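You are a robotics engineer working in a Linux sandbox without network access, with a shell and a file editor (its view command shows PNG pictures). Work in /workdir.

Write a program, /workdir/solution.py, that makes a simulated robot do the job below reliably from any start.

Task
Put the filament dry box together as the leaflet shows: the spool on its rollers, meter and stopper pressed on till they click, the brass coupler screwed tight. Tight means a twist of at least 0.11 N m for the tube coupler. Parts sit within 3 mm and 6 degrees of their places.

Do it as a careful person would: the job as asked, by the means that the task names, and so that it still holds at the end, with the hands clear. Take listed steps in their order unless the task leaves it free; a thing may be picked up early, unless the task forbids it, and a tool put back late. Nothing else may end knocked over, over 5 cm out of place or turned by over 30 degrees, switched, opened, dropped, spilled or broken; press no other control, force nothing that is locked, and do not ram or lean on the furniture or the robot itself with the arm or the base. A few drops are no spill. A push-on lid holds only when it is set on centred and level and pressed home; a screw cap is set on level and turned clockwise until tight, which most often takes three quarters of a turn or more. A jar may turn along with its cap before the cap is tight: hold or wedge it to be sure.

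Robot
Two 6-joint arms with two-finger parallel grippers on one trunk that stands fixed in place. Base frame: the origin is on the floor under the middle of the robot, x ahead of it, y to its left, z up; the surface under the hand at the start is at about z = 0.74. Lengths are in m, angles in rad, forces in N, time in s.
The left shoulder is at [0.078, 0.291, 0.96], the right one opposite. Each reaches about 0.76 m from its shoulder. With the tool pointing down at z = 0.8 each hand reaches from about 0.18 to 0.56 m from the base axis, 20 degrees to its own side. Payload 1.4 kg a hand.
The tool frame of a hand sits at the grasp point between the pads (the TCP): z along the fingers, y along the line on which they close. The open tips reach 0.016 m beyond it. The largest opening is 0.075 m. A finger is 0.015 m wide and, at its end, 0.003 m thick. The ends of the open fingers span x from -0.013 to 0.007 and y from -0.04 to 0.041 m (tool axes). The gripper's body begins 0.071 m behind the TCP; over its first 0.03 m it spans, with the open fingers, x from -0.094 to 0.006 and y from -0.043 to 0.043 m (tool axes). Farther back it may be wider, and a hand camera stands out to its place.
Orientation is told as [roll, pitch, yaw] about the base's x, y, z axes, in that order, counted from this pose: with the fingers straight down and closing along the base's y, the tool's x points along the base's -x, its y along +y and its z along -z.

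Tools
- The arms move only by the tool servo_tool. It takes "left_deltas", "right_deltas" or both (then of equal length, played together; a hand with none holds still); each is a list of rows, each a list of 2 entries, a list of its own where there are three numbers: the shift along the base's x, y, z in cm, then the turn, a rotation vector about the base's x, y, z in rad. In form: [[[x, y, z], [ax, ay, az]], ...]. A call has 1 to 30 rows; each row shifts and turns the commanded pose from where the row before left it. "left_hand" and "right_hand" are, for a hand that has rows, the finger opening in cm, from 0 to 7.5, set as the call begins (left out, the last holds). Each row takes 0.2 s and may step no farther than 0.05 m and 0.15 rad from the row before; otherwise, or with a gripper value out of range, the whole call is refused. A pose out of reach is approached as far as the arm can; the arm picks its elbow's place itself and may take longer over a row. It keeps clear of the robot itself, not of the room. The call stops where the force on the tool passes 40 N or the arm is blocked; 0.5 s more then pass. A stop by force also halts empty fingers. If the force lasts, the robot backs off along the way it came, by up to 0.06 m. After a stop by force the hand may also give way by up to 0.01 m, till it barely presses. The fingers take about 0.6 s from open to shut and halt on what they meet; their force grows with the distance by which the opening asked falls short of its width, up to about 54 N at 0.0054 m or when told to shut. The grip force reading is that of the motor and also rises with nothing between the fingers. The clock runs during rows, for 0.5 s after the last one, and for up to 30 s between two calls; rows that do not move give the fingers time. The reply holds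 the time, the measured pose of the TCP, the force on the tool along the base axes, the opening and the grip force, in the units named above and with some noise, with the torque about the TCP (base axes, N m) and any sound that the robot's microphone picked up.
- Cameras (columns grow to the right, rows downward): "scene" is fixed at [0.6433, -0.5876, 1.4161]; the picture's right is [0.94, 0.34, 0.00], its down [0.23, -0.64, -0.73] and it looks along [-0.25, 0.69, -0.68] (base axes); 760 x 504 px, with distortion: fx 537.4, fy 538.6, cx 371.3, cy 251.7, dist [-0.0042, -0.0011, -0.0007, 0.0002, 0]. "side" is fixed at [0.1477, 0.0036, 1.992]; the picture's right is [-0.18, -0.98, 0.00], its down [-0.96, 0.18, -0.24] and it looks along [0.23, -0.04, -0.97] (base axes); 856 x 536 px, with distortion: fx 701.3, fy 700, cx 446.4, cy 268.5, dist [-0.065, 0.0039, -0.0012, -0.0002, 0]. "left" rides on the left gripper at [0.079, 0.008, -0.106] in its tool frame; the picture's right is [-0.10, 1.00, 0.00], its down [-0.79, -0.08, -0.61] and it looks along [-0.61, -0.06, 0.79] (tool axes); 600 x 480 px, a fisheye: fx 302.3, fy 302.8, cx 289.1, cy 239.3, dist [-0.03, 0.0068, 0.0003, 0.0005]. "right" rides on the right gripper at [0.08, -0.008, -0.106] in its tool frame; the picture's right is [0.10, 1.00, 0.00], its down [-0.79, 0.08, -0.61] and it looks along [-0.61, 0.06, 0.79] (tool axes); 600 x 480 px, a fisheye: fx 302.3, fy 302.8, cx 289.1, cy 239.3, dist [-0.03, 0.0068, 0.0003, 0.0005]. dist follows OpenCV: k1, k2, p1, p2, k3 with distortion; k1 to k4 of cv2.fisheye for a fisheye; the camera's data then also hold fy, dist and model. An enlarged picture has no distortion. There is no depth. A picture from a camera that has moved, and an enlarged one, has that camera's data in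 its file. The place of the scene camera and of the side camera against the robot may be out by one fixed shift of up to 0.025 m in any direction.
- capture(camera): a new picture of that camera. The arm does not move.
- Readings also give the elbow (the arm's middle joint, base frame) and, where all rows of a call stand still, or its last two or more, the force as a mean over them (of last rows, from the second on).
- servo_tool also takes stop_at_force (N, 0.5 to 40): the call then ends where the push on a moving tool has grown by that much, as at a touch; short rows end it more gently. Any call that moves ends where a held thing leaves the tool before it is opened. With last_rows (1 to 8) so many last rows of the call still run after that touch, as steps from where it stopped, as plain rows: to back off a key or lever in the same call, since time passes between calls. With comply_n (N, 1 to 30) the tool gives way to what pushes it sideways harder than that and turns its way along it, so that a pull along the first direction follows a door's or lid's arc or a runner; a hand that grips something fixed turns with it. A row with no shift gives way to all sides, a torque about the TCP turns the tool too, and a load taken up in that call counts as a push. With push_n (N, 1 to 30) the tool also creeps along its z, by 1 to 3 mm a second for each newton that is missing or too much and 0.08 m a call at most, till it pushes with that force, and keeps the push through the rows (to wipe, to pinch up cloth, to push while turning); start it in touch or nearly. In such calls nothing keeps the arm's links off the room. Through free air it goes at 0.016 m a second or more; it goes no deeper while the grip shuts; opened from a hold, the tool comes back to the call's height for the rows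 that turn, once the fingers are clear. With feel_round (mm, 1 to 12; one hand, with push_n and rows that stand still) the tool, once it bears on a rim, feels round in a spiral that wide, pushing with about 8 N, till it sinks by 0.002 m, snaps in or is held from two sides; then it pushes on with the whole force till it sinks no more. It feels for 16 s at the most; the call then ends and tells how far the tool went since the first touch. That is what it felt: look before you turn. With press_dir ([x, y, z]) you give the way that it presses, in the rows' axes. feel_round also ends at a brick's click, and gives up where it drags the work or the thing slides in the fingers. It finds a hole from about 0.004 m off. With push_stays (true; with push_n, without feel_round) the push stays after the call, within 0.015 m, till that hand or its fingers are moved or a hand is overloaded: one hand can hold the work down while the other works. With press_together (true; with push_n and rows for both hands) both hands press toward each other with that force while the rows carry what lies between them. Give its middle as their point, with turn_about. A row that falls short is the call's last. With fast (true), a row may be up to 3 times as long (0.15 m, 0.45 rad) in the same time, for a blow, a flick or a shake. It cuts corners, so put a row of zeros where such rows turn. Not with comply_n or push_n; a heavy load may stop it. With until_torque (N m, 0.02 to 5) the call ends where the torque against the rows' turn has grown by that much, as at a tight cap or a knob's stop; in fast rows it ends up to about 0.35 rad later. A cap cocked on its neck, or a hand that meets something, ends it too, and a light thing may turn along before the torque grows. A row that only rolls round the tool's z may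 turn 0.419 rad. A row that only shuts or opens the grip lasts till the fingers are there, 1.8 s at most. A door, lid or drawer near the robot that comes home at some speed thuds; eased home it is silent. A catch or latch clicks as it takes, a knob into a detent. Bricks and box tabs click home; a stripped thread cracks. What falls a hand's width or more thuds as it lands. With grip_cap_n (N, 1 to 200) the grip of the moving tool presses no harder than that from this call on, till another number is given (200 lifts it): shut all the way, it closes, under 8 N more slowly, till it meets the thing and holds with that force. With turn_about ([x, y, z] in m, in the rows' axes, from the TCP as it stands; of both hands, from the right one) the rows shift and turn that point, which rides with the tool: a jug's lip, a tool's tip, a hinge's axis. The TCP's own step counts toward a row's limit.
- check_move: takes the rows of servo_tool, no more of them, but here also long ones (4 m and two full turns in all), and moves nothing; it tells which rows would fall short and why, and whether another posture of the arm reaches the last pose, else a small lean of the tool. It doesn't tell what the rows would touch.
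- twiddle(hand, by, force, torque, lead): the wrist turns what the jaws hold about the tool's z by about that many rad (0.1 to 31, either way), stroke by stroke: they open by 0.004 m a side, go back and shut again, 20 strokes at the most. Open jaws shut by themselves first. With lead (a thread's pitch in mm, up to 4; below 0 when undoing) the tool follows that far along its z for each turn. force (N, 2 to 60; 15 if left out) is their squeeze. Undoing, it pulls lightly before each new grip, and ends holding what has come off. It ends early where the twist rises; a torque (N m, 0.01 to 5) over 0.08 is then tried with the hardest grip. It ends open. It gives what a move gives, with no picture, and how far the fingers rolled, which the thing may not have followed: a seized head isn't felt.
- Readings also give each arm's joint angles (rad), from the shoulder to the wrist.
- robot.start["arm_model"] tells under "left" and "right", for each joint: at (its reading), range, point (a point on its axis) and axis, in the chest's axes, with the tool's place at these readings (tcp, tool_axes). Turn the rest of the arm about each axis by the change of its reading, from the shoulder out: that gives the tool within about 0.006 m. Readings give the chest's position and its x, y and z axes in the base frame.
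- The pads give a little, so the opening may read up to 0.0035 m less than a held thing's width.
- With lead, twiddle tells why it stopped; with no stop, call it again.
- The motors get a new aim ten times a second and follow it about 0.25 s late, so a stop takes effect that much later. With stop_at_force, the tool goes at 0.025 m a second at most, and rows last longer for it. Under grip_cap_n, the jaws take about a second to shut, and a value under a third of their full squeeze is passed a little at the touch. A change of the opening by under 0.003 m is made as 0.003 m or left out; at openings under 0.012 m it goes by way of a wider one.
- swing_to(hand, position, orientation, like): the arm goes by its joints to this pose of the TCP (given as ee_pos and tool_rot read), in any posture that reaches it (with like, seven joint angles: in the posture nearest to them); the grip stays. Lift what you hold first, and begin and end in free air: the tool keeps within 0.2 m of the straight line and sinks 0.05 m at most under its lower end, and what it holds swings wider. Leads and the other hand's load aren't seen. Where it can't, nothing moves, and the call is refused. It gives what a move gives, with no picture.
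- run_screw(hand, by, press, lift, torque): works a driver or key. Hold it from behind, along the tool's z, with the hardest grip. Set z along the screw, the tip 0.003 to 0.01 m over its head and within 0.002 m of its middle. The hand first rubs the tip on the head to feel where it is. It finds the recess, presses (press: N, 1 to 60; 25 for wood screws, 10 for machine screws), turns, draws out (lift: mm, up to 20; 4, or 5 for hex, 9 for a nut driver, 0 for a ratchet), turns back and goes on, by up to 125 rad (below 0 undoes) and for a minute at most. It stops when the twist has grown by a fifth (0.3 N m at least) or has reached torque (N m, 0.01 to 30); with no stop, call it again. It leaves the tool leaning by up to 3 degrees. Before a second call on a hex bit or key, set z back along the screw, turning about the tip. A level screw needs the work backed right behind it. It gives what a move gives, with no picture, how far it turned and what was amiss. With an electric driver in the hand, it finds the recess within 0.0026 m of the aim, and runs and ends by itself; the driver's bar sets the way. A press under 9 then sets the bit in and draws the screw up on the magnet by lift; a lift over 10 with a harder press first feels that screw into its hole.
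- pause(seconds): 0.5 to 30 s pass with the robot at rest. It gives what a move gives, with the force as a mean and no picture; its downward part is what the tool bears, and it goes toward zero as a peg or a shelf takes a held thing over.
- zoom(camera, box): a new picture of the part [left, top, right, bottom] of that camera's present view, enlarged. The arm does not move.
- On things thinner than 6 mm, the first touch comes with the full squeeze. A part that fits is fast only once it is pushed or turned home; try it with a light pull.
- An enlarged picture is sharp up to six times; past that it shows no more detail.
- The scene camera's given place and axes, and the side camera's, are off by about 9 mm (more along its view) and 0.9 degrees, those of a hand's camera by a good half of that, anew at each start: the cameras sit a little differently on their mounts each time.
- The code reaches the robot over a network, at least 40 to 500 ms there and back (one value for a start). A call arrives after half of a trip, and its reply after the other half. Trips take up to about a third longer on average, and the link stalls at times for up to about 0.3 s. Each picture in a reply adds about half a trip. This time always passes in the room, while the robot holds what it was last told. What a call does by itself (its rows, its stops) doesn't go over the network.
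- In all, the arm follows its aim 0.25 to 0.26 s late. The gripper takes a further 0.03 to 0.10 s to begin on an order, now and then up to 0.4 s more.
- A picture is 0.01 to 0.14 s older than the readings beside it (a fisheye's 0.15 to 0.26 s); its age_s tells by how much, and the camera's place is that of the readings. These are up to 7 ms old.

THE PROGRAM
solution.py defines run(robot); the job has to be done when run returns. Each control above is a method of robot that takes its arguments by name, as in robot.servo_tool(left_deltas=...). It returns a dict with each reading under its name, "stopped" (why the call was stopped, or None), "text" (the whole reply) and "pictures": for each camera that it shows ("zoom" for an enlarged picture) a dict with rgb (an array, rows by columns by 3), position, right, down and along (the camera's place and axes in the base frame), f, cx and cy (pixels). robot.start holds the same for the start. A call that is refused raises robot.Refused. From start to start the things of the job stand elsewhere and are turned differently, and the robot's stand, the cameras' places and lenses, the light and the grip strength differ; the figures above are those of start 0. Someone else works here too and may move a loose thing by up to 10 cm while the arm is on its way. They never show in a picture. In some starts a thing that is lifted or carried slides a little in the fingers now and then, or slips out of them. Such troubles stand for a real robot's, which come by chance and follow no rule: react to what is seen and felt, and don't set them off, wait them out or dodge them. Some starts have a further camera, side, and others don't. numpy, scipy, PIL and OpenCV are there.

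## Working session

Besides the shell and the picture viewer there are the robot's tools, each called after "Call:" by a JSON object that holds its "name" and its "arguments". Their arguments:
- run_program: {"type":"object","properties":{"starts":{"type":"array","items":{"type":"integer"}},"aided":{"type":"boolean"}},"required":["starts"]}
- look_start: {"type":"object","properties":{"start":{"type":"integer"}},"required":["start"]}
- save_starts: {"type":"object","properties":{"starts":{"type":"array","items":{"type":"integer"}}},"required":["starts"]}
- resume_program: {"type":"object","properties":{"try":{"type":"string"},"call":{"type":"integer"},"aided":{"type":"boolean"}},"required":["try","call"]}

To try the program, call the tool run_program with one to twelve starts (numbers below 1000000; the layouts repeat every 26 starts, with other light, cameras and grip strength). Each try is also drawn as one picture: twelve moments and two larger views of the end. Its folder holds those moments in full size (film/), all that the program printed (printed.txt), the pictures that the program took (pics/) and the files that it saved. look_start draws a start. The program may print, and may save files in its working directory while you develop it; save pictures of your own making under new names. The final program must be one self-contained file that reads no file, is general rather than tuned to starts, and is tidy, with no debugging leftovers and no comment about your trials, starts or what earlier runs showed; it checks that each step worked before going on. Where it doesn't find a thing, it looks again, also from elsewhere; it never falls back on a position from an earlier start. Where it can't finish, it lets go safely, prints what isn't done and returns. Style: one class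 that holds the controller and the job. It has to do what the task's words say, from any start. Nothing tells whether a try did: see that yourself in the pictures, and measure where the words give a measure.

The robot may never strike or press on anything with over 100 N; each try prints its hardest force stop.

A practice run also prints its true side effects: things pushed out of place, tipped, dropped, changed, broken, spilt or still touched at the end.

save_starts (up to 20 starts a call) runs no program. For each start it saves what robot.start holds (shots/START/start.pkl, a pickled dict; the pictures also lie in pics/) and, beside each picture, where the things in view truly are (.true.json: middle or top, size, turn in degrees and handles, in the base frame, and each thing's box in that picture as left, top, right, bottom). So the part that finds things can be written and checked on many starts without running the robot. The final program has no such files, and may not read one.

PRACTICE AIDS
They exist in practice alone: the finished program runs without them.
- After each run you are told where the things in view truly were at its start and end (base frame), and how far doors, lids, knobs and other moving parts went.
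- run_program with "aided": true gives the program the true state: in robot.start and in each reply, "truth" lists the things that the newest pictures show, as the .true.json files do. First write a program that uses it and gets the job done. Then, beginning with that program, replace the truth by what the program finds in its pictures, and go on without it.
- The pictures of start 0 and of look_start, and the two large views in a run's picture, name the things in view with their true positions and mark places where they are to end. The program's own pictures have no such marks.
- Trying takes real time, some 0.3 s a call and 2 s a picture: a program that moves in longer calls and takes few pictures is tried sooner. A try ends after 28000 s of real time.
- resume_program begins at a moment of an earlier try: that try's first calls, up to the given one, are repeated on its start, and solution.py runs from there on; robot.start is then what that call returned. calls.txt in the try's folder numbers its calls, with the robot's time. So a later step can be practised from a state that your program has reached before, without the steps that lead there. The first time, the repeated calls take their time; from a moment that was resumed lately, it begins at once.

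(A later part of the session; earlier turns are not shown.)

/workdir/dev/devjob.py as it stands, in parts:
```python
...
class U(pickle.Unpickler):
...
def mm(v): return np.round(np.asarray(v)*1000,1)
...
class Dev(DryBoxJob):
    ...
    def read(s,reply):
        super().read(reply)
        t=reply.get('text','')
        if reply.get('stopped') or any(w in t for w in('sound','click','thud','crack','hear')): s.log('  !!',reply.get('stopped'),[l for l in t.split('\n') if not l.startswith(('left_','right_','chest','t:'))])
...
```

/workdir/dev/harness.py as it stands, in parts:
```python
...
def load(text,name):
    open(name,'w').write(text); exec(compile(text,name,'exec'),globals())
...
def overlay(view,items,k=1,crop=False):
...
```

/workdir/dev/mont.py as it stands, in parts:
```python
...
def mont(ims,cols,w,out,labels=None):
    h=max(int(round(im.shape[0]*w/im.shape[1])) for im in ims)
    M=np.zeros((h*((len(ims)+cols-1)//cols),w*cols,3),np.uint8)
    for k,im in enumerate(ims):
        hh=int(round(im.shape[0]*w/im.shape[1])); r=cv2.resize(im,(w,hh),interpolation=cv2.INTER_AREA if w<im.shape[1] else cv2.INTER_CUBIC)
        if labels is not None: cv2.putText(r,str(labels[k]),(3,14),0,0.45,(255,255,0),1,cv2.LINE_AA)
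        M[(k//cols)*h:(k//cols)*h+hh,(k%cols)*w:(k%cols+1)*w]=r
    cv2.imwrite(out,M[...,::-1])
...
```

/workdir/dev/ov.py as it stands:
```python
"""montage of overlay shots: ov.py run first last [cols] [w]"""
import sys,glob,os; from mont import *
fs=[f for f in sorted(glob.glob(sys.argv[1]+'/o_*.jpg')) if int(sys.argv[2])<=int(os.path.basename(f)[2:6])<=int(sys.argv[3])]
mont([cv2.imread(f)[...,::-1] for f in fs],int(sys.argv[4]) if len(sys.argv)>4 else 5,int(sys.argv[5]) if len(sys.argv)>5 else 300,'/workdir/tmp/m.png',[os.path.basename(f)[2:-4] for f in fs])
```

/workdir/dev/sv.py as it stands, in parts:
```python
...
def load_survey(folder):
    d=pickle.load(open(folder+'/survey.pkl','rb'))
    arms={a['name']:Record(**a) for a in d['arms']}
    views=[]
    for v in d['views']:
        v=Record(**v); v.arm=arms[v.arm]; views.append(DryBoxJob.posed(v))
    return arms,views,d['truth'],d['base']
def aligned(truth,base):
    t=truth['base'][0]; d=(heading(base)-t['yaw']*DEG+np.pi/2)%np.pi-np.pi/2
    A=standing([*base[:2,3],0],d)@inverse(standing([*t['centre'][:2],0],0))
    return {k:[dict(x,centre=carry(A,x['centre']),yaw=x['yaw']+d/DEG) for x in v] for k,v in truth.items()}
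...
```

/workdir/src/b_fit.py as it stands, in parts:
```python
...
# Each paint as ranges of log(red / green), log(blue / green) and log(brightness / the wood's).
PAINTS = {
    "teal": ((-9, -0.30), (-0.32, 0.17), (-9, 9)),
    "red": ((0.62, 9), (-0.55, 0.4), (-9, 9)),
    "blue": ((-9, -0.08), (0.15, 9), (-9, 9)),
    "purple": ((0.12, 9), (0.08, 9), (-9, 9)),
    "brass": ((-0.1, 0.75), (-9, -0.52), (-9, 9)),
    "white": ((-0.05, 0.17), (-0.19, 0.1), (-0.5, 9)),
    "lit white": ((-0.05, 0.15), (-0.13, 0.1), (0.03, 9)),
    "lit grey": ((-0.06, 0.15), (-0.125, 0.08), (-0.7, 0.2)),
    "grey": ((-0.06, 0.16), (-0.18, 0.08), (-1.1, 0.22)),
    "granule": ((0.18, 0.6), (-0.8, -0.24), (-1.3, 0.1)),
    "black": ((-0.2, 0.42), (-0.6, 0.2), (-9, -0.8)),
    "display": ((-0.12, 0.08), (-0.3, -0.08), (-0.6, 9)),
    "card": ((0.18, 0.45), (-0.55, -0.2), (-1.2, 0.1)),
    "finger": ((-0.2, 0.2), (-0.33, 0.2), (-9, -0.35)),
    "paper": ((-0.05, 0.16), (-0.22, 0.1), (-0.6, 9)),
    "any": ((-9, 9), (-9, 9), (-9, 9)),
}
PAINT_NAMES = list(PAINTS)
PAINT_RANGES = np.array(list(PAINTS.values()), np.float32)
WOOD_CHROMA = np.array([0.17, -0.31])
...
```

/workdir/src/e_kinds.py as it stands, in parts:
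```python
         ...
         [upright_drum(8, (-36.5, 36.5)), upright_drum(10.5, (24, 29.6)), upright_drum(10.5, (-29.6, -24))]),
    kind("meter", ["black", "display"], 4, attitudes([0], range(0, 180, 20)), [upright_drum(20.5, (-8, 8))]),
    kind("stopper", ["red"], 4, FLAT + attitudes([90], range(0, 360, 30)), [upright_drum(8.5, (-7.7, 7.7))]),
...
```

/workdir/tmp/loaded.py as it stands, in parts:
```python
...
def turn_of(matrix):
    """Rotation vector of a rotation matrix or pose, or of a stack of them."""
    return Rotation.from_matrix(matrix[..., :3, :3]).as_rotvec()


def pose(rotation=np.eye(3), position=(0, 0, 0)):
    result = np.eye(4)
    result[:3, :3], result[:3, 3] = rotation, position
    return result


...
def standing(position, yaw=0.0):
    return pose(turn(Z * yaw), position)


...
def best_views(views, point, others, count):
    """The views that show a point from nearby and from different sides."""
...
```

Call:
{"name": "run_program", "arguments": {"starts": [22], "aided": true}}

```text
start 22: the program ran to its end; ended at 193 s after 83 calls; force stops 0; side effects: shirt basket is still touched; picture: runs/012_start22/film.png
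truly, at the start (base frame, m): roller base middle [0.454, -0.126, 0.76], turned -9.0 degrees; spool roller middle [0.293, -0.44, 0.753], turned 31.0 degrees; desiccant cartridge middle [0.493, -0.252, 0.775], turned 121.0 degrees; spool roller middle [0.427, -0.488, 0.75], turned 90.0 degrees; desiccant cartridge middle [0.248, -0.145, 0.775], turned -4.0 degrees; sample spool middle [0.463, -0.358, 0.809], turned -93.0 degrees; clear hood middle [0.442, 0.056, 0.829], turned 54.0 degrees; humidity meter middle [0.394, -0.293, 0.754], turned -98.0 degrees; outlet stopper middle [0.264, -0.271, 0.754], turned -121.0 degrees; tube coupler middle [0.306, 0.072, 0.755], turned 162.0 degrees; roller rest middle [0.307, -0.346, 0.752], turned -93.0 degrees; dry box kit board middle [0.393, -0.155, 0.743], turned -93.0 degrees; spool cradle middle [0.463, -0.358, 0.753], turned -93.0 degrees; folded blue t-shirt middle [0.405, 0.295, 0.771], turned -89.0 degrees; folded blue t-shirt middle [0.415, 0.299, 0.75], turned -91.0 degrees; dry box leaflet middle [0.694, -0.151, 0.873], turned -88.0 degrees
truly, at the end (base frame, m): roller base middle [0.454, -0.125, 0.76], turned -9.0 degrees; spool roller middle [0.489, -0.13, 0.768], turned 171.0 degrees; desiccant cartridge middle [0.493, -0.252, 0.775], turned 121.0 degrees; spool roller middle [0.427, -0.488, 0.75], turned 90.0 degrees; desiccant cartridge middle [0.248, -0.145, 0.775], turned -4.0 degrees; sample spool middle [0.463, -0.358, 0.809], turned -93.0 degrees; clear hood middle [0.442, 0.056, 0.829], turned 54.0 degrees; humidity meter middle [0.394, -0.293, 0.754], turned -98.0 degrees; outlet stopper middle [0.264, -0.271, 0.754], turned -121.0 degrees; tube coupler middle [0.306, 0.072, 0.755], turned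 162.0 degrees; spool cradle middle [0.463, -0.358, 0.753], turned -93.0 degrees; shirt basket middle [0.43, -0.64, 0.77], turned -90.0 degrees; blue t-shirt middle [0.438, -0.649, 0.777], its own corners (two of the hem, then the upper outer ends) [[0.414, -0.678, 0.745], [0.425, -0.619, 0.745], [0.408, -0.56, 0.745], [0.484, -0.695, 0.745]], the middle of its top edge [0.452, -0.622, 0.804], 19% lying open; roller rest middle [0.307, -0.346, 0.752], turned -93.0 degrees; folded blue t-shirt middle [0.405, 0.295, 0.771], turned -89.0 degrees; folded blue t-shirt middle [0.415, 0.299, 0.75], turned -91.0 degrees
```

```bash
cd /workdir; cat runs/012_start22/log.txt; python3 dev/ov.py runs/012_start22 0 999 5 330; tail -3 runs/012_start22/calls.txt | cut -c1-200
```

```text
[41 98s] checkpoint survey
[41 98s] TAKE roller 1 right cost 0.05 width 16 tilt 6
[43 132s]   refit roller 1 sup 0.60 seen 0.65 moved [ 0.3 -0.7  1.3 19.1 10.2 -0.4]
[45 135s]   settle [-3.6  0.3 -0.2] -> [-1.3  0.4 -0.9 -3.4 -4.4 -0.2] 1 steps
[47 137s]   refit roller 1 sup 0.37 seen 0.60 moved [-0.5 -0.2  0.3 -0.5  0.1 -1.7]
[50 141s]   settle [ 1.9  2.9 -0. ] -> [-1.   0.3 -0.3 13.2  8.1  3.7] 3 steps
[53 145s]   hold open 15.1 sup 0.47 seen 0.38 moved [-0.3  0.  -0.6 -0.6 -1.2 -3.8] F [-0.3 -0.4 -2.8]
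[56 155s]   hold open 15.1 sup 0.60 seen 0.41 moved [  0.6   0.    2.5   0.2 -37.8   6.3] F [-4.4 -2.  -0.1]
[57 155s]   refit base sup 0.71 seen 0.27 moved [-0.1  0.2 -0.3  0.6  1.8  1. ]
[64 165s]   settle [-0.6  2.7 -1.3] -> [-0.2 -0.1  0.3 13.1  1.4  2.4] 6 steps
[65 165s]   hold open 15.1 sup 0.51 seen 0.40 moved [ 0.   0.  -0.1 -0.7 -0.3  0.5] F [-4.5 -2.1  0.1]
[66 165s]   refit base sup 0.71 seen 0.27 moved [-0.3 -0.1  0.   0.7  0.7  0.8]
[72 173s]   settle [ 0.4 -0.3 -2.9] -> [-0.8 -0.6 -0.6 16.5 -4.5 -4.2] 6 steps
[73 175s]   lower: above 0.3 moved [ -0.2  -0.3 -13.3  12.3  -2.4  -0.5] F [1.2 1.  6.5]
[77 180s]   refit base sup 0.67 seen 0.18 moved [ 0.5  0.4  1.2  2.4 -2.5 -0.5]
[77 180s]   refit roller 1 sup 0.58 seen 0.53 moved [-0.5 -0.7 -0.2 -1.8  0.2 -2.3]
[77 180s] PLACED roller 1 [ 0.1  0.7  0.8 -4.   1.2  4.5] [([35.4, 0.5, 22.5], 180.0, 11), ([30.1, -362.8, 4.5], 99.0, 169)]
[77 180s] checkpoint roller1
[77 180s] TAKE roller 2 right cost 0.58 width 16 tilt 19
[80 189s]   refit roller 2 sup 0.44 seen 0.58 moved [ -0.2  -0.3  -0.6  -6.6 -10.   -5.1]
[81 191s]   settle [ 0.9 -0.4 -0.9] -> [ 0.9 -0.4 -0.9  2.8 -3.5  0.6] 0 steps
[83 193s]   refit roller 2 sup 0.18 seen 0.58 moved [-0.  -0.6  0.  -1.7  0.6  1.5]
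Traceback (most recent call last):
  File "solution.py", line 8, in run
    th=job.things[n]; r=job.put_in(th); job.log('PLACED',n,mm(r),job.truth_rel(th.kind.name)); job.save(n.replace(' ',''))
                        ~~~~~~~~~~^^^^
  File "/workdir/runs/012_start22/loaded.py", line 1416, in put_in
    self.take(thing, plans[0])
    ~~~~~~~~~^^^^^^^^^^^^^^^^^
  File "/workdir/dev/devjob.py", line 41, in take
    t=thing.pose@plan.grip; s.log('TAKE',thing.name,plan.arm.name,f'cost {plan.cost:.2f} width {plan.width*1000:.0f} tilt {np.arccos(-t[2,2])/DEG:.0f}'); super().take(thing,plan)
                                                                                                                                                          ~~~~~~~~~~~~^^^^^^^^^^^^
  File "/workdir/runs/012_start22/loaded.py", line 1330, in take
    raise Trouble(f"the {thing.name} is not between the fingers")
harness.Trouble: the roller 2 is not between the fingers
81 190.7 s servo_tool
82 192.6 s servo_tool
83 192.7 s zoom
```

View /workdir/tmp/m.png

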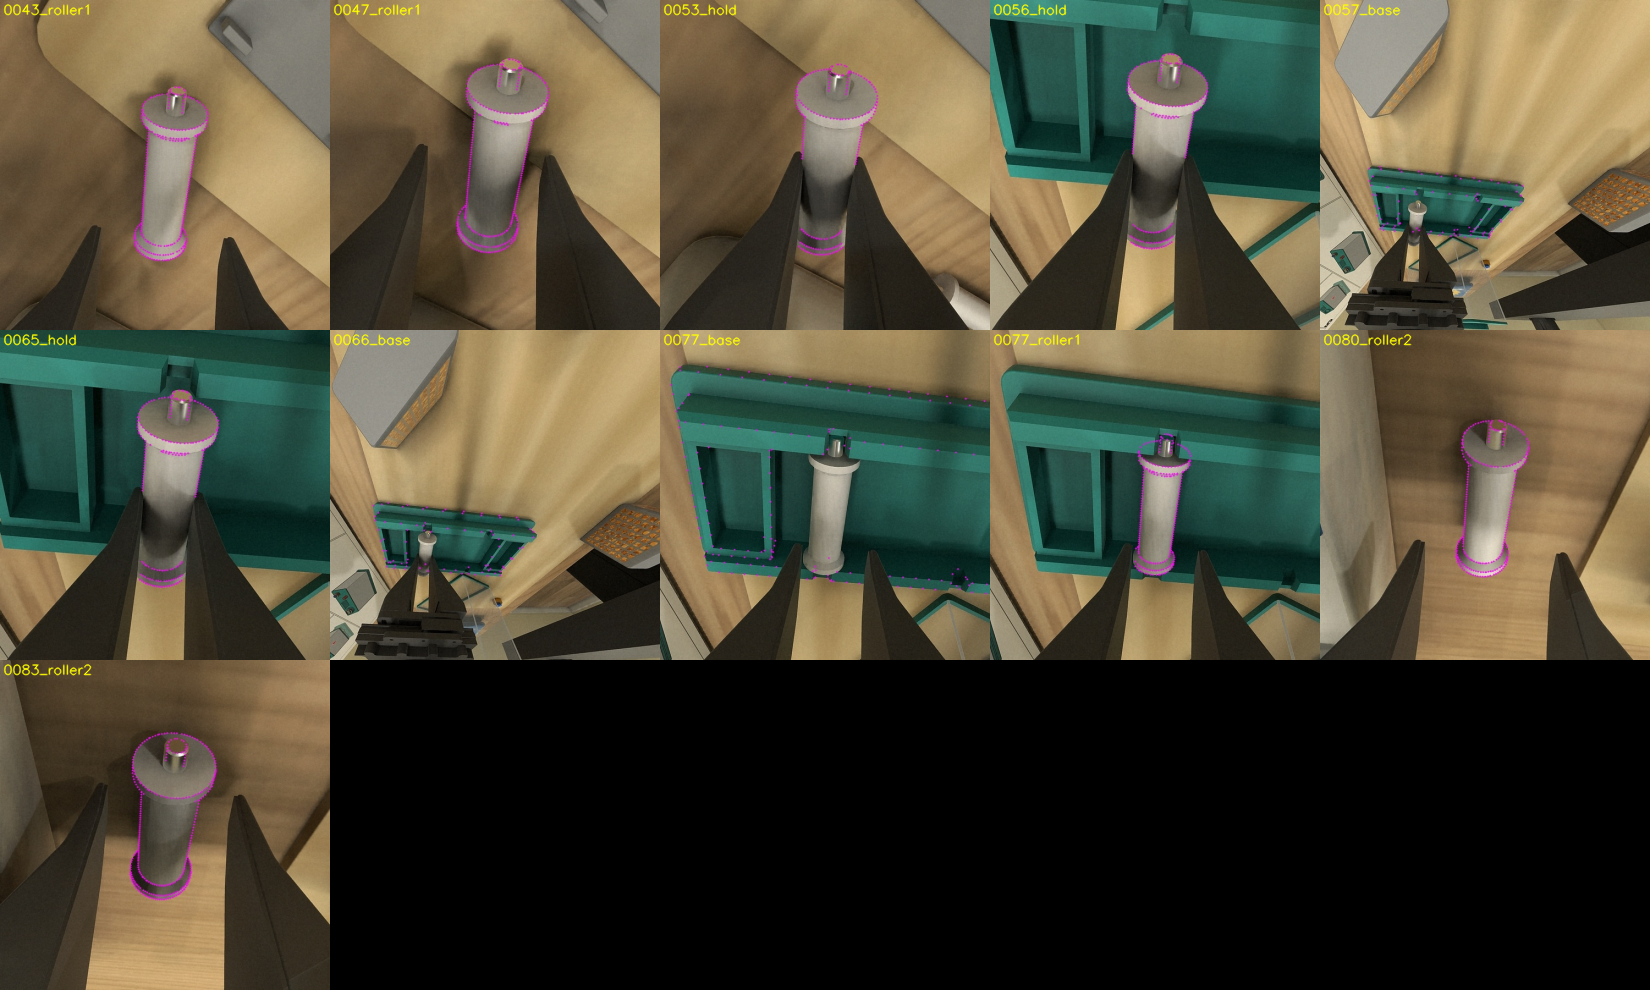

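```bash
cd /workdir; python3 - <<'EOF'
s=open('/workdir/src/b_fit.py').read()
a=s.index('PAINTS = {'); b=s.index('PAINT_NAMES =')
new='''PAINTS = {
    "teal": ((-9, -0.30), (-0.35, 0.17), (-9, 9)),
    "red": ((0.6, 9), (-0.6, 0.4), (-9, 9)),
    "blue": ((-9, -0.04), (0.08, 9), (-9, 9)),
    "purple": ((0.12, 9), (0.05, 9), (-9, 9)),
    "brass": ((-0.1, 0.75), (-9, -0.52), (-9, 9)),
    "white": ((-0.05, 0.17), (-0.24, 0.1), (-1.7, 9)),
    "grey": ((-0.06, 0.17), (-0.23, 0.08), (-1.9, 0.25)),
    "granule": ((0.18, 0.6), (-0.8, -0.24), (-1.9, 0.1)),
    "black": ((-0.2, 0.42), (-0.6, 0.2), (-9, -0.8)),
    "display": ((-0.12, 0.09), (-0.33, -0.08), (-1.3, 9)),
    "card": ((0.18, 0.45), (-0.55, -0.2), (-1.7, 0.1)),
    "finger": ((-0.2, 0.2), (-0.33, 0.2), (-9, -0.35)),
    "paper": ((-0.05, 0.16), (-0.22, 0.1), (-0.8, 9)),
    "any": ((-9, 9), (-9, 9), (-9, 9)),
    "lit white": ((-0.05, 0.15), (-0.13, 0.1), (0.03, 9)),
    "lit grey": ((-0.06, 0.15), (-0.125, 0.08), (-0.7, 0.2)),
    "lit display": ((-0.12, 0.08), (-0.3, -0.08), (-0.6, 9)),
}
'''
open('/workdir/src/b_fit.py','w').write(s[:a]+new+s[b:])
s=open('/workdir/src/e_kinds.py').read()
open('/workdir/src/e_kinds.py','w').write(s.replace('["black", "display"]','["black", "lit display"]'))
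EOF
cat > tmp/t9.py <<'EOF'
import sys; sys.path.insert(0,'/workdir/dev')
from devjob import *
from sv import *
d=U(open('runs/012_start22/state_survey.pkl','rb')).load(); T=aligned(d['_truth'],d['things']['base'].pose)
b=d['things']['basket']; print(mm(b.pose[:3,3]),turn_of(b.pose)/DEG,mm(T['basket'][0]['centre']),T['basket'][0]['yaw'])
ims=[]
for s in (0,9,16,23):
    arms,views,truth,base=load_survey(f'runs/011_start{s}'); t=aligned(truth,base)['basket'][0]; P_=standing(t['centre']-[0,0,.03],(t['yaw']+90)*DEG)
    v=best_views(views,t['centre'],[],1)[0]; ims.append(overlay(v,[(SHAPES['basket'],P_)],2,True))
mont(ims,4,480,'tmp/m.png')
EOF
python3 tmp/t9.py
```

```text
[ 436.1 -642.7  735.8] [-1.4  0.3  2.4] [ 427.1 -634.1  770. ] -89.3096686356277
```

View /workdir/tmp/m.png

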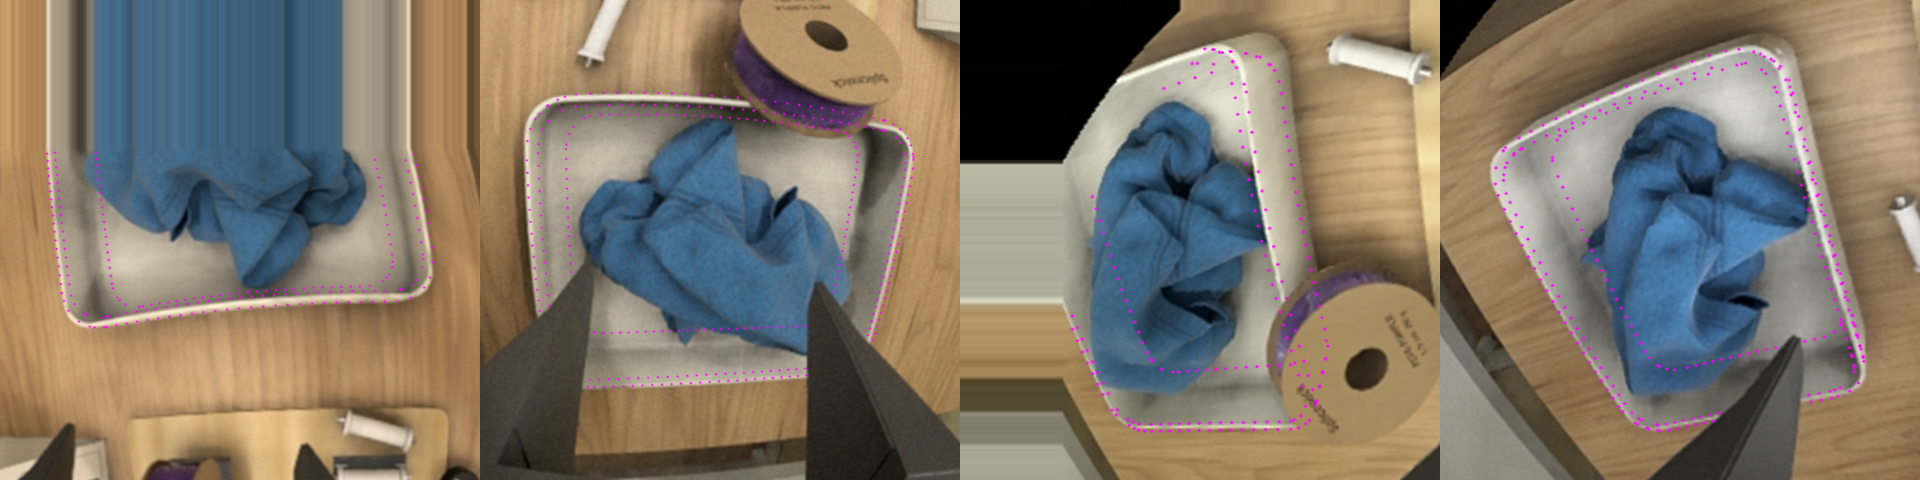

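```bash
cd /workdir; ls; wc -l src/*.py dev/*.py
```

```text
dev
pics
runs
shots
solution.py
src
start0
tmp
  138 src/a_geometry.py
  240 src/b_fit.py
   79 src/c_models.py
  184 src/d_arms.py
  120 src/e_kinds.py
  145 src/f_search.py
  259 src/g_control.py
  113 src/h_survey.py
  122 src/i_hands.py
   25 src/j_job.py
  121 dev/common.py
   53 dev/devjob.py
   40 dev/eng.py
   66 dev/harness.py
   12 dev/mont.py
    4 dev/ov.py
   23 dev/sv.py
 1744 total
```

```bash
cd /workdir; cat src/a_geometry.py src/b_fit.py
```

```text
"""Assemble the filament dry box as its leaflet shows, with two arms and their hand cameras."""
import functools
import itertools
from types import SimpleNamespace as Record

import cv2
import numpy as np
from scipy.spatial import ConvexHull
from scipy.spatial.transform import Rotation

MM = 1e-3
DEG = np.pi / 180
X, Y, Z = np.eye(3)
TABLE, BOARD = 0.74, 0.746      # heights of the table and of the board that the kit lies on


# ---------------------------------------------------------------- poses

def turn(vector):
    """Rotation matrix of a rotation vector."""
    return cv2.Rodrigues(np.asarray(vector, float))[0]


def turn_of(matrix):
    """Rotation vector of a rotation matrix or pose, or of a stack of them."""
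    return Rotation.from_matrix(matrix[..., :3, :3]).as_rotvec()


def pose(rotation=np.eye(3), position=(0, 0, 0)):
    result = np.eye(4)
    result[:3, :3], result[:3, 3] = rotation, position
    return result


def shift(vector):
    return pose(position=vector)


def spin(vector):
    return pose(turn(vector))


def inverse(frame):
    return pose(frame[:3, :3].T, -frame[:3, :3].T @ frame[:3, 3])


def carry(frame, points):
    return np.asarray(points) @ frame[:3, :3].T + frame[:3, 3]


def carry_each(frames, points):
    """Points carried by each frame of a stack."""
    return points @ np.swapaxes(frames[..., :3, :3], -1, -2) + frames[..., None, :3, 3]


def spins(axis, angles):
    """A stack of frames turned about one axis."""
    cross = np.zeros((4, 4))
    cross[:3, :3] = np.cross(np.eye(3), axis)
    angles = np.asarray(angles, float)[..., None, None]
    return np.eye(4) + np.sin(angles) * cross + (1 - np.cos(angles)) * (cross @ cross)


def unit(vector):
    return vector / np.maximum(np.linalg.norm(vector, axis=-1, keepdims=True), 1e-12)


def length(vector):
    return np.linalg.norm(vector, axis=-1)


def nudged(frame, step):
    """The frame shifted by step[:3] and turned about its own origin by step[3:], in outer axes."""
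    return pose(turn(step[3:]) @ frame[:3, :3], frame[:3, 3] + step[:3])


def between(start, end):
    """The step that takes one frame to another, as nudged() reads it."""
    return np.r_[end[:3, 3] - start[:3, 3], turn_of(end[:3, :3] @ start[:3, :3].T)]


def swing(start, end):
    """The shortest rotation that takes one direction to another."""
    axis = np.cross(start, end)
    return turn(unit(axis) * np.arctan2(length(axis), start @ end))


def heading(frame, axis=0):
    return np.arctan2(frame[1, axis], frame[0, axis])


def standing(position, yaw=0.0):
    return pose(turn(Z * yaw), position)


def lean(frame):
    """Angle between a frame's z and the vertical."""
    return np.arccos(np.clip(frame[2, 2], -1, 1))


# ---------------------------------------------------------------- cameras

def lens_pose(picture):
    left, _, right = np.linalg.svd(np.c_[picture["right"], picture["down"], picture["along"]])
    return pose(left @ right, picture["position"])


def project(lens, points):
    """Pixels of points given in the camera's axes."""
    x, y, z = np.moveaxis(np.asarray(points, float), -1, 0)
    k = lens.get("dist")
    if lens.get("model") == "fisheye":
        radius = np.maximum(np.hypot(x, y), 1e-12)
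        angle = np.arctan2(radius, z)
        scale = angle * np.polyval([*k[::-1], 1], angle ** 2) / radius
    else:
        z = np.maximum(z, 1e-4)
        scale = 1 / z
        if k is not None:
            scale = scale * np.polyval([k[4], k[1], k[0], 1], np.minimum((x * x + y * y) / z ** 2, 2))
    return np.stack([lens["f"] * x * scale + lens["cx"], lens.get("fy", lens["f"]) * y * scale + lens["cy"]], -1)


def sight_lines(lens, pixels):
    """Unit directions, in the camera's axes, of pixels."""
    pixels = np.asarray(pixels, float)
    flat = (pixels - [lens["cx"], lens["cy"]]) / [lens["f"], lens.get("fy", lens["f"])]
    seen = length(flat)[..., None]
    true, k = seen, lens.get("dist")
    if lens.get("model") == "fisheye":
        for _ in range(5):
            true = seen / np.polyval([*k[::-1], 1], true ** 2)
        return np.concatenate([unit(flat) * np.sin(true), np.cos(true)], -1)
    if k is not None:
        for _ in range(5):
            true = seen / np.polyval([k[4], k[1], k[0], 1], true ** 2)
    return unit(np.concatenate([unit(flat) * true, np.ones_like(true)], -1))


# ---------------------------------------------------------------- colours

# Each paint as ranges of log(red / green), log(blue / green) and log(brightness / the wood's).
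PAINTS = {
    "teal": ((-9, -0.30), (-0.35, 0.17), (-9, 9)),
    "red": ((0.6, 9), (-0.6, 0.4), (-9, 9)),
    "blue": ((-9, -0.04), (0.08, 9), (-9, 9)),
    "purple": ((0.12, 9), (0.05, 9), (-9, 9)),
    "brass": ((-0.1, 0.75), (-9, -0.52), (-9, 9)),
    "white": ((-0.05, 0.17), (-0.24, 0.1), (-1.7, 9)),
    "grey": ((-0.06, 0.17), (-0.23, 0.08), (-1.9, 0.25)),
    "granule": ((0.18, 0.6), (-0.8, -0.24), (-1.9, 0.1)),
    "black": ((-0.2, 0.42), (-0.6, 0.2), (-9, -0.8)),
    "display": ((-0.12, 0.09), (-0.33, -0.08), (-1.3, 9)),
    "card": ((0.18, 0.45), (-0.55, -0.2), (-1.7, 0.1)),
    "finger": ((-0.2, 0.2), (-0.33, 0.2), (-9, -0.35)),
    "paper": ((-0.05, 0.16), (-0.22, 0.1), (-0.8, 9)),
    "any": ((-9, 9), (-9, 9), (-9, 9)),
    "lit white": ((-0.05, 0.15), (-0.13, 0.1), (0.03, 9)),
    "lit grey": ((-0.06, 0.15), (-0.125, 0.08), (-0.7, 0.2)),
    "lit display": ((-0.12, 0.08), (-0.3, -0.08), (-0.6, 9)),
}
PAINT_NAMES = list(PAINTS)
PAINT_RANGES = np.array(list(PAINTS.values()), np.float32)
WOOD_CHROMA = np.array([0.17, -0.31])


def wood_tone(rgb):
    """Log colour of the table's wood in a picture: the white balance and brightness reference."""
    tones = np.log(rgb[::4, ::4].reshape(-1, 3) + 4.0)
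    red, blue = tones[:, 0] - tones[:, 1], tones[:, 2] - tones[:, 1]
    wood = tones[(red > 0.03) & (red < 0.36) & (blue < -0.14) & (blue > -0.55)]
    if len(wood) < 300:
        return None
    wood = wood[wood[:, 1] >= np.median(wood[:, 1])]
    green = np.median(wood[:, 1])
    red, blue = np.median(wood[:, [0, 2]] - wood[:, [1]], 0) - WOOD_CHROMA
    return np.array([green + red, green, green + blue], np.float32)


def likeness(tones, paint):
    """How well balanced log colours match a paint (an index into PAINTS), from 0 to 1."""
    features = np.stack([tones[..., 0] - tones[..., 1], tones[..., 2] - tones[..., 1], tones[..., 1]], -1)
    ranges = PAINT_RANGES[paint]
    inside = np.minimum(features - ranges[..., 0], ranges[..., 1] - features) / np.float32([0.06, 0.06, 0.3])
    return np.clip(0.5 + inside, 0, 1).min(-1)


def blurred(view, sigma):
    sigma = 0.7 * 1.5 ** max(0, round(np.log(sigma / 0.7) / np.log(1.5)))
    if sigma not in view.cache:
        view.cache[sigma] = cv2.GaussianBlur(view.rgb.astype(np.float32), (0, 0), sigma)
    return view.cache[sigma]


def paint_mask(view, paint, sigma=0.7):
    return likeness(np.log(blurred(view, sigma) + 4) - view.tone, PAINT_NAMES.index(paint)) > 0.5


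# ---------------------------------------------------------------- shapes

def block(x, y, z):
    return np.array(list(itertools.product(x, y, z)), float)


def lathe(profile, centre=(0, 0), sides=36):
    """Corner points of a body of revolution about z, from (radius, height) pairs."""
    angles = np.arange(sides) * 2 * np.pi / sides
    return np.array([[centre[0] + r * np.cos(a), centre[1] + r * np.sin(a), z] for r, z in profile for a in angles])


def slab(half_x, half_y, corner, heights):
    """Corner points of a plate with rounded corners."""
    angles = np.linspace(0, np.pi / 2, 6)
    return np.array([[sx * (half_x - corner * (1 - np.cos(a))), sy * (half_y - corner * (1 - np.sin(a))), z]
                     for sx in (-1, 1) for sy in (-1, 1) for a in angles for z in heights])


def shape(*solids):
    """A union of convex solids, each given as (paint, corner points in mm), with its edges."""
    corners, ends, sides, planes, paints = [], [], [], [], []
    for paint, points in solids:
        hull = ConvexHull(points * MM)
        _, first, face = np.unique(np.round(hull.equations, 6) + 0.0, axis=0, return_index=True, return_inverse=True)
        face = face.ravel()
        for i, k in itertools.product(range(len(face)), range(3)):
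            j = hull.neighbors[i, k]
            if face[i] < face[j]:
                ends.append(np.delete(hull.simplices[i], k) + sum(map(len, corners)))
                sides.append(hull.equations[[i, j], :3])
        corners.append(points * MM)
        planes.append(hull.equations[first])
        paints.append(PAINT_NAMES.index(paint))
    corners, sides = np.concatenate(corners), np.array(sides)
    low, high = corners.min(0), corners.max(0)
    return Record(corners=corners, ends=np.array(ends), sides=sides, planes=planes, paints=paints, low=low, high=high,
                  sharp=(sides[:, 0] * sides[:, 1]).sum(1) < np.cos(24 * DEG), centre=(low + high) / 2)


def cast(model, origin, directions):
    """Distance, paint and normal of what rays meet first on a shape (inf and -1 for a miss)."""
    count = len(directions)
    nearest, paints, normals = np.full(count, np.inf), np.full(count, -1), np.zeros((count, 3))
    for planes, paint in zip(model.planes, model.paints):
        slope = directions @ planes[:, :3].T
        slope[np.abs(slope) < 1e-9] = 1e-9
        reach = -(planes[:, :3] @ origin + planes[:, 3]) / slope
        entries = np.where(slope < 0, reach, -np.inf)
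        face = entries.argmax(1)
        entry = entries[np.arange(count), face]
        hit = (entry > 0) & (entry < np.minimum(np.where(slope > 0, reach, np.inf).min(1), nearest))
        nearest[hit], paints[hit], normals[hit] = entry[hit], paint, planes[face[hit], :3]
    return nearest, paints, normals


def first_hits(eye, rays, others):
    """Distance along each ray to the nearest of the (shape, pose) pairs."""
    depths = np.full(len(rays), np.inf)
    for model, frame in others:
        middle, radius = carry(frame, model.centre) - eye, length(model.high - model.low) / 2
        near = np.flatnonzero(rays @ middle > np.sqrt(max(middle @ middle - radius ** 2, 0)) - (length(middle) < radius))
        if len(near):
            depths[near] = np.minimum(depths[near], cast(model, carry(inverse(frame), eye), rays[near] @ frame[:3, :3])[0])
    return depths


def hidden(eye, points, others):
    """Which points lie behind, or just in front of, one of the (shape, pose) pairs."""
    return first_hits(eye, unit(points - eye), others) < length(points - eye) + MM


def in_picture(view, points, border=3):
    local = carry(inverse(view.pose), points)
    pixels = project(view.lens, local)
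    height, width = view.rgb.shape[:2]
    inside = (local[:, 2] > 0.02) & (pixels > border).all(1) & (pixels < [width - border, height - border]).all(1)
    if view.lens.get("model") == "fisheye":
        inside &= unit(local)[:, 2] > np.cos(60 * DEG)
    return inside


def visible_edges(model, frame, view, grain, count, others=()):
    """Points along the edges of a shape that a view should show, with the paints on their two sides."""
    eye = carry(inverse(frame), view.pose[:3, 3])
    start, end = model.corners[model.ends[:, 0]], model.corners[model.ends[:, 1]]
    facing = ((eye - start)[:, None] * model.sides).sum(2) > 0
    chosen = np.flatnonzero((facing[:, 0] != facing[:, 1]) | (facing[:, 0] & model.sharp))
    spans = length(np.cross(end - start, unit(start - eye)))[chosen]
    marks = (np.arange(count) + 0.5) / count * spans.sum()
    slot = np.searchsorted(np.cumsum(spans), marks)
    edge, share = chosen[slot], (1 - (np.cumsum(spans)[slot] - marks) / spans[slot])[:, None]
    points = start[edge] * (1 - share) + end[edge] * share
    along = unit(end - start)[edge]
    across = unit(np.cross(along, points - eye))
    rays = unit(np.concatenate([points - grain * across, points + grain * across, points]) - eye)
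    depth, paint, normal = (a.reshape(3, count, *a.shape[1:]) for a in cast(model, eye, rays))
    keep = (depth[2] > length(points - eye) - 0.4 * MM) & in_picture(view, carry(frame, points))
    keep &= (paint[0] != paint[1]) | ((paint[0] >= 0) & ((normal[0] * normal[1]).sum(1) < np.cos(30 * DEG)))
    for side in (-1, 1):
        rest = np.flatnonzero(keep)
        beside = carry(frame, points[rest] + side * (grain + MM) * across[rest])
        keep[rest] = ~hidden(view.pose[:3, 3], beside, [*view.blockers, *others])
    rise = (normal[1] - normal[0]) @ frame[2, :3]
    return Record(points=points[keep], along=along[keep], across=across[keep], paint=paint[:2, keep], rise=rise[keep],
                  edge=edge[keep], share=share[keep])


def match_edges(edges, frame, view, reach):
    """For each edge point, the offset across the edge (pixels) of the best matching edge in the picture."""
    to_lens = inverse(view.pose) @ frame
    pixels = project(view.lens, carry(to_lens, edges.points))
    along = unit(project(view.lens, carry(to_lens, edges.points + 1e-4 * edges.along)) - pixels)
    sideways = (project(view.lens, carry(to_lens, edges.points + 1e-4 * edges.across)) - pixels) / 1e-4
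    normal = unit(sideways - along * (sideways * along).sum(1, keepdims=True))
    scale = np.median((sideways * normal).sum(1))
    step = max(0.8, reach * scale / 10)
    taps = np.arange(-13, 14) * step
    grid = (pixels[:, None, None] + taps[None, :, None, None] * normal[:, None, None]
            + np.array([-1.5, 0, 1.5])[None, None, :, None] * step * along[:, None, None])
    grid = grid.reshape(len(pixels), -1, 2).astype(np.float32)
    strip = cv2.remap(blurred(view, 0.8 * step), grid, None, cv2.INTER_LINEAR, borderMode=cv2.BORDER_REPLICATE)
    strip = strip.reshape(len(pixels), len(taps), 3, 3).mean(2)
    tones = np.log(strip + 4) - view.tone
    slope = strip[:, 2:] - strip[:, :-2]
    steep = length(slope)
    contrast = steep[:, 2:-2] / (length(strip[:, 3:-3]) + 30)
    score = contrast ** 2 / (contrast ** 2 + 0.05 ** 2)
    score *= (steep[:, 2:-2] >= steep[:, 1:-3]) & (steep[:, 2:-2] > steep[:, 3:-1])
    flanks = (tones[:, 1:-5], tones[:, 5:-1])
    for side in (0, 1):
        own, other = edges.paint[side][:, None], edges.paint[1 - side][:, None]
        score *= np.where(own >= 0, 0.1 + 0.9 * likeness(flanks[side], own), 1 - 0.7 * likeness(flanks[side], other))
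    crease = (edges.paint[0] == edges.paint[1])[:, None]
    score *= np.where(crease & (edges.rise[:, None] * np.sign(slope[:, 2:-2, 1]) < -0.25), 0.15, 1)
    best = (score * np.exp(-0.5 * (taps[3:-3] / max(reach * scale * 0.7, 2)) ** 2)).argmax(1)
    rows = np.arange(len(best))
    before, peak, after = (steep[rows, best + k] for k in (1, 2, 3))
    offset = taps[best + 3] + step * np.clip(0.5 * (before - after) / np.minimum(before - 2 * peak + after, -1e-6), -1, 1)
    return Record(pixels=pixels + offset[:, None] * normal, normal=normal, score=score[rows, best], scale=scale,
                  crease=crease[:, 0])


def edge_gaps(edges, matches, frame, view):
    """Distances (m, at the shape) between projected edge points and their matches."""
    pixels = project(view.lens, carry(inverse(view.pose) @ frame, edges.points))
    return ((matches.pixels - pixels) * matches.normal).sum(1) / matches.scale


def fit(model, start, views, spread, reaches=(8, 4, 2, 1, 1), count=500, prior=None, others=()):
    """Pose of a shape that lays its edges on those in the views.

    spread is the uncertainty of the prior pose (start, unless given) as six standard deviations or as a covariance;
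    reaches are the search widths in mm. The result's support is the share of the expected edges that was found.
    """
    prior = start if prior is None else prior
    spread = np.asarray(spread, float)
    stiffness = np.diag(spread ** -2) if spread.ndim == 1 else np.linalg.inv(spread)
    frame, found, normal = start, [], stiffness
    for reach in np.array(reaches) * MM:
        found, independent = [], 60 * min(1.0, MM / reach)
        for view in views:
            pixel = length(carry(frame, model.centre) - view.pose[:3, 3]) / view.lens["f"]
            edges = visible_edges(model, frame, view, max(1.3 * pixel, 0.12 * reach, 0.3 * MM), count, others)
            if len(edges.points) >= 8:
                found.append((edges, match_edges(edges, frame, view, reach), view, max(0.2 * reach, 0.5 * pixel)))
        for _ in range(4):
            normal, pull = stiffness.copy(), stiffness @ between(frame, prior)
            for edges, matches, view, sigma in found:
                gaps = edge_gaps(edges, matches, frame, view)
                slopes = np.stack([gaps - edge_gaps(edges, matches, nudged(frame, 1e-5 * e), view) for e in np.eye(6)], 1) / 1e-5
                weight = matches.score / (1 + (gaps / (1.5 * sigma)) ** 2) / sigma ** 2 * independent / count
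                normal += slopes.T @ (slopes * weight[:, None])
                pull += slopes.T @ (gaps * weight)
            frame = nudged(frame, np.linalg.solve(normal, pull))
    hits = [m.score * (np.abs(edge_gaps(e, m, frame, v)) < max(2 * sigma, 0.5 * MM)) for e, m, v, sigma in found]
    hits = np.concatenate(hits) if hits else np.zeros(0)
    return Record(pose=frame, support=hits.sum() / (len(hits) + 0.04 * count), seen=len(hits) / count,
                  covariance=np.linalg.inv(normal), found=found)
```

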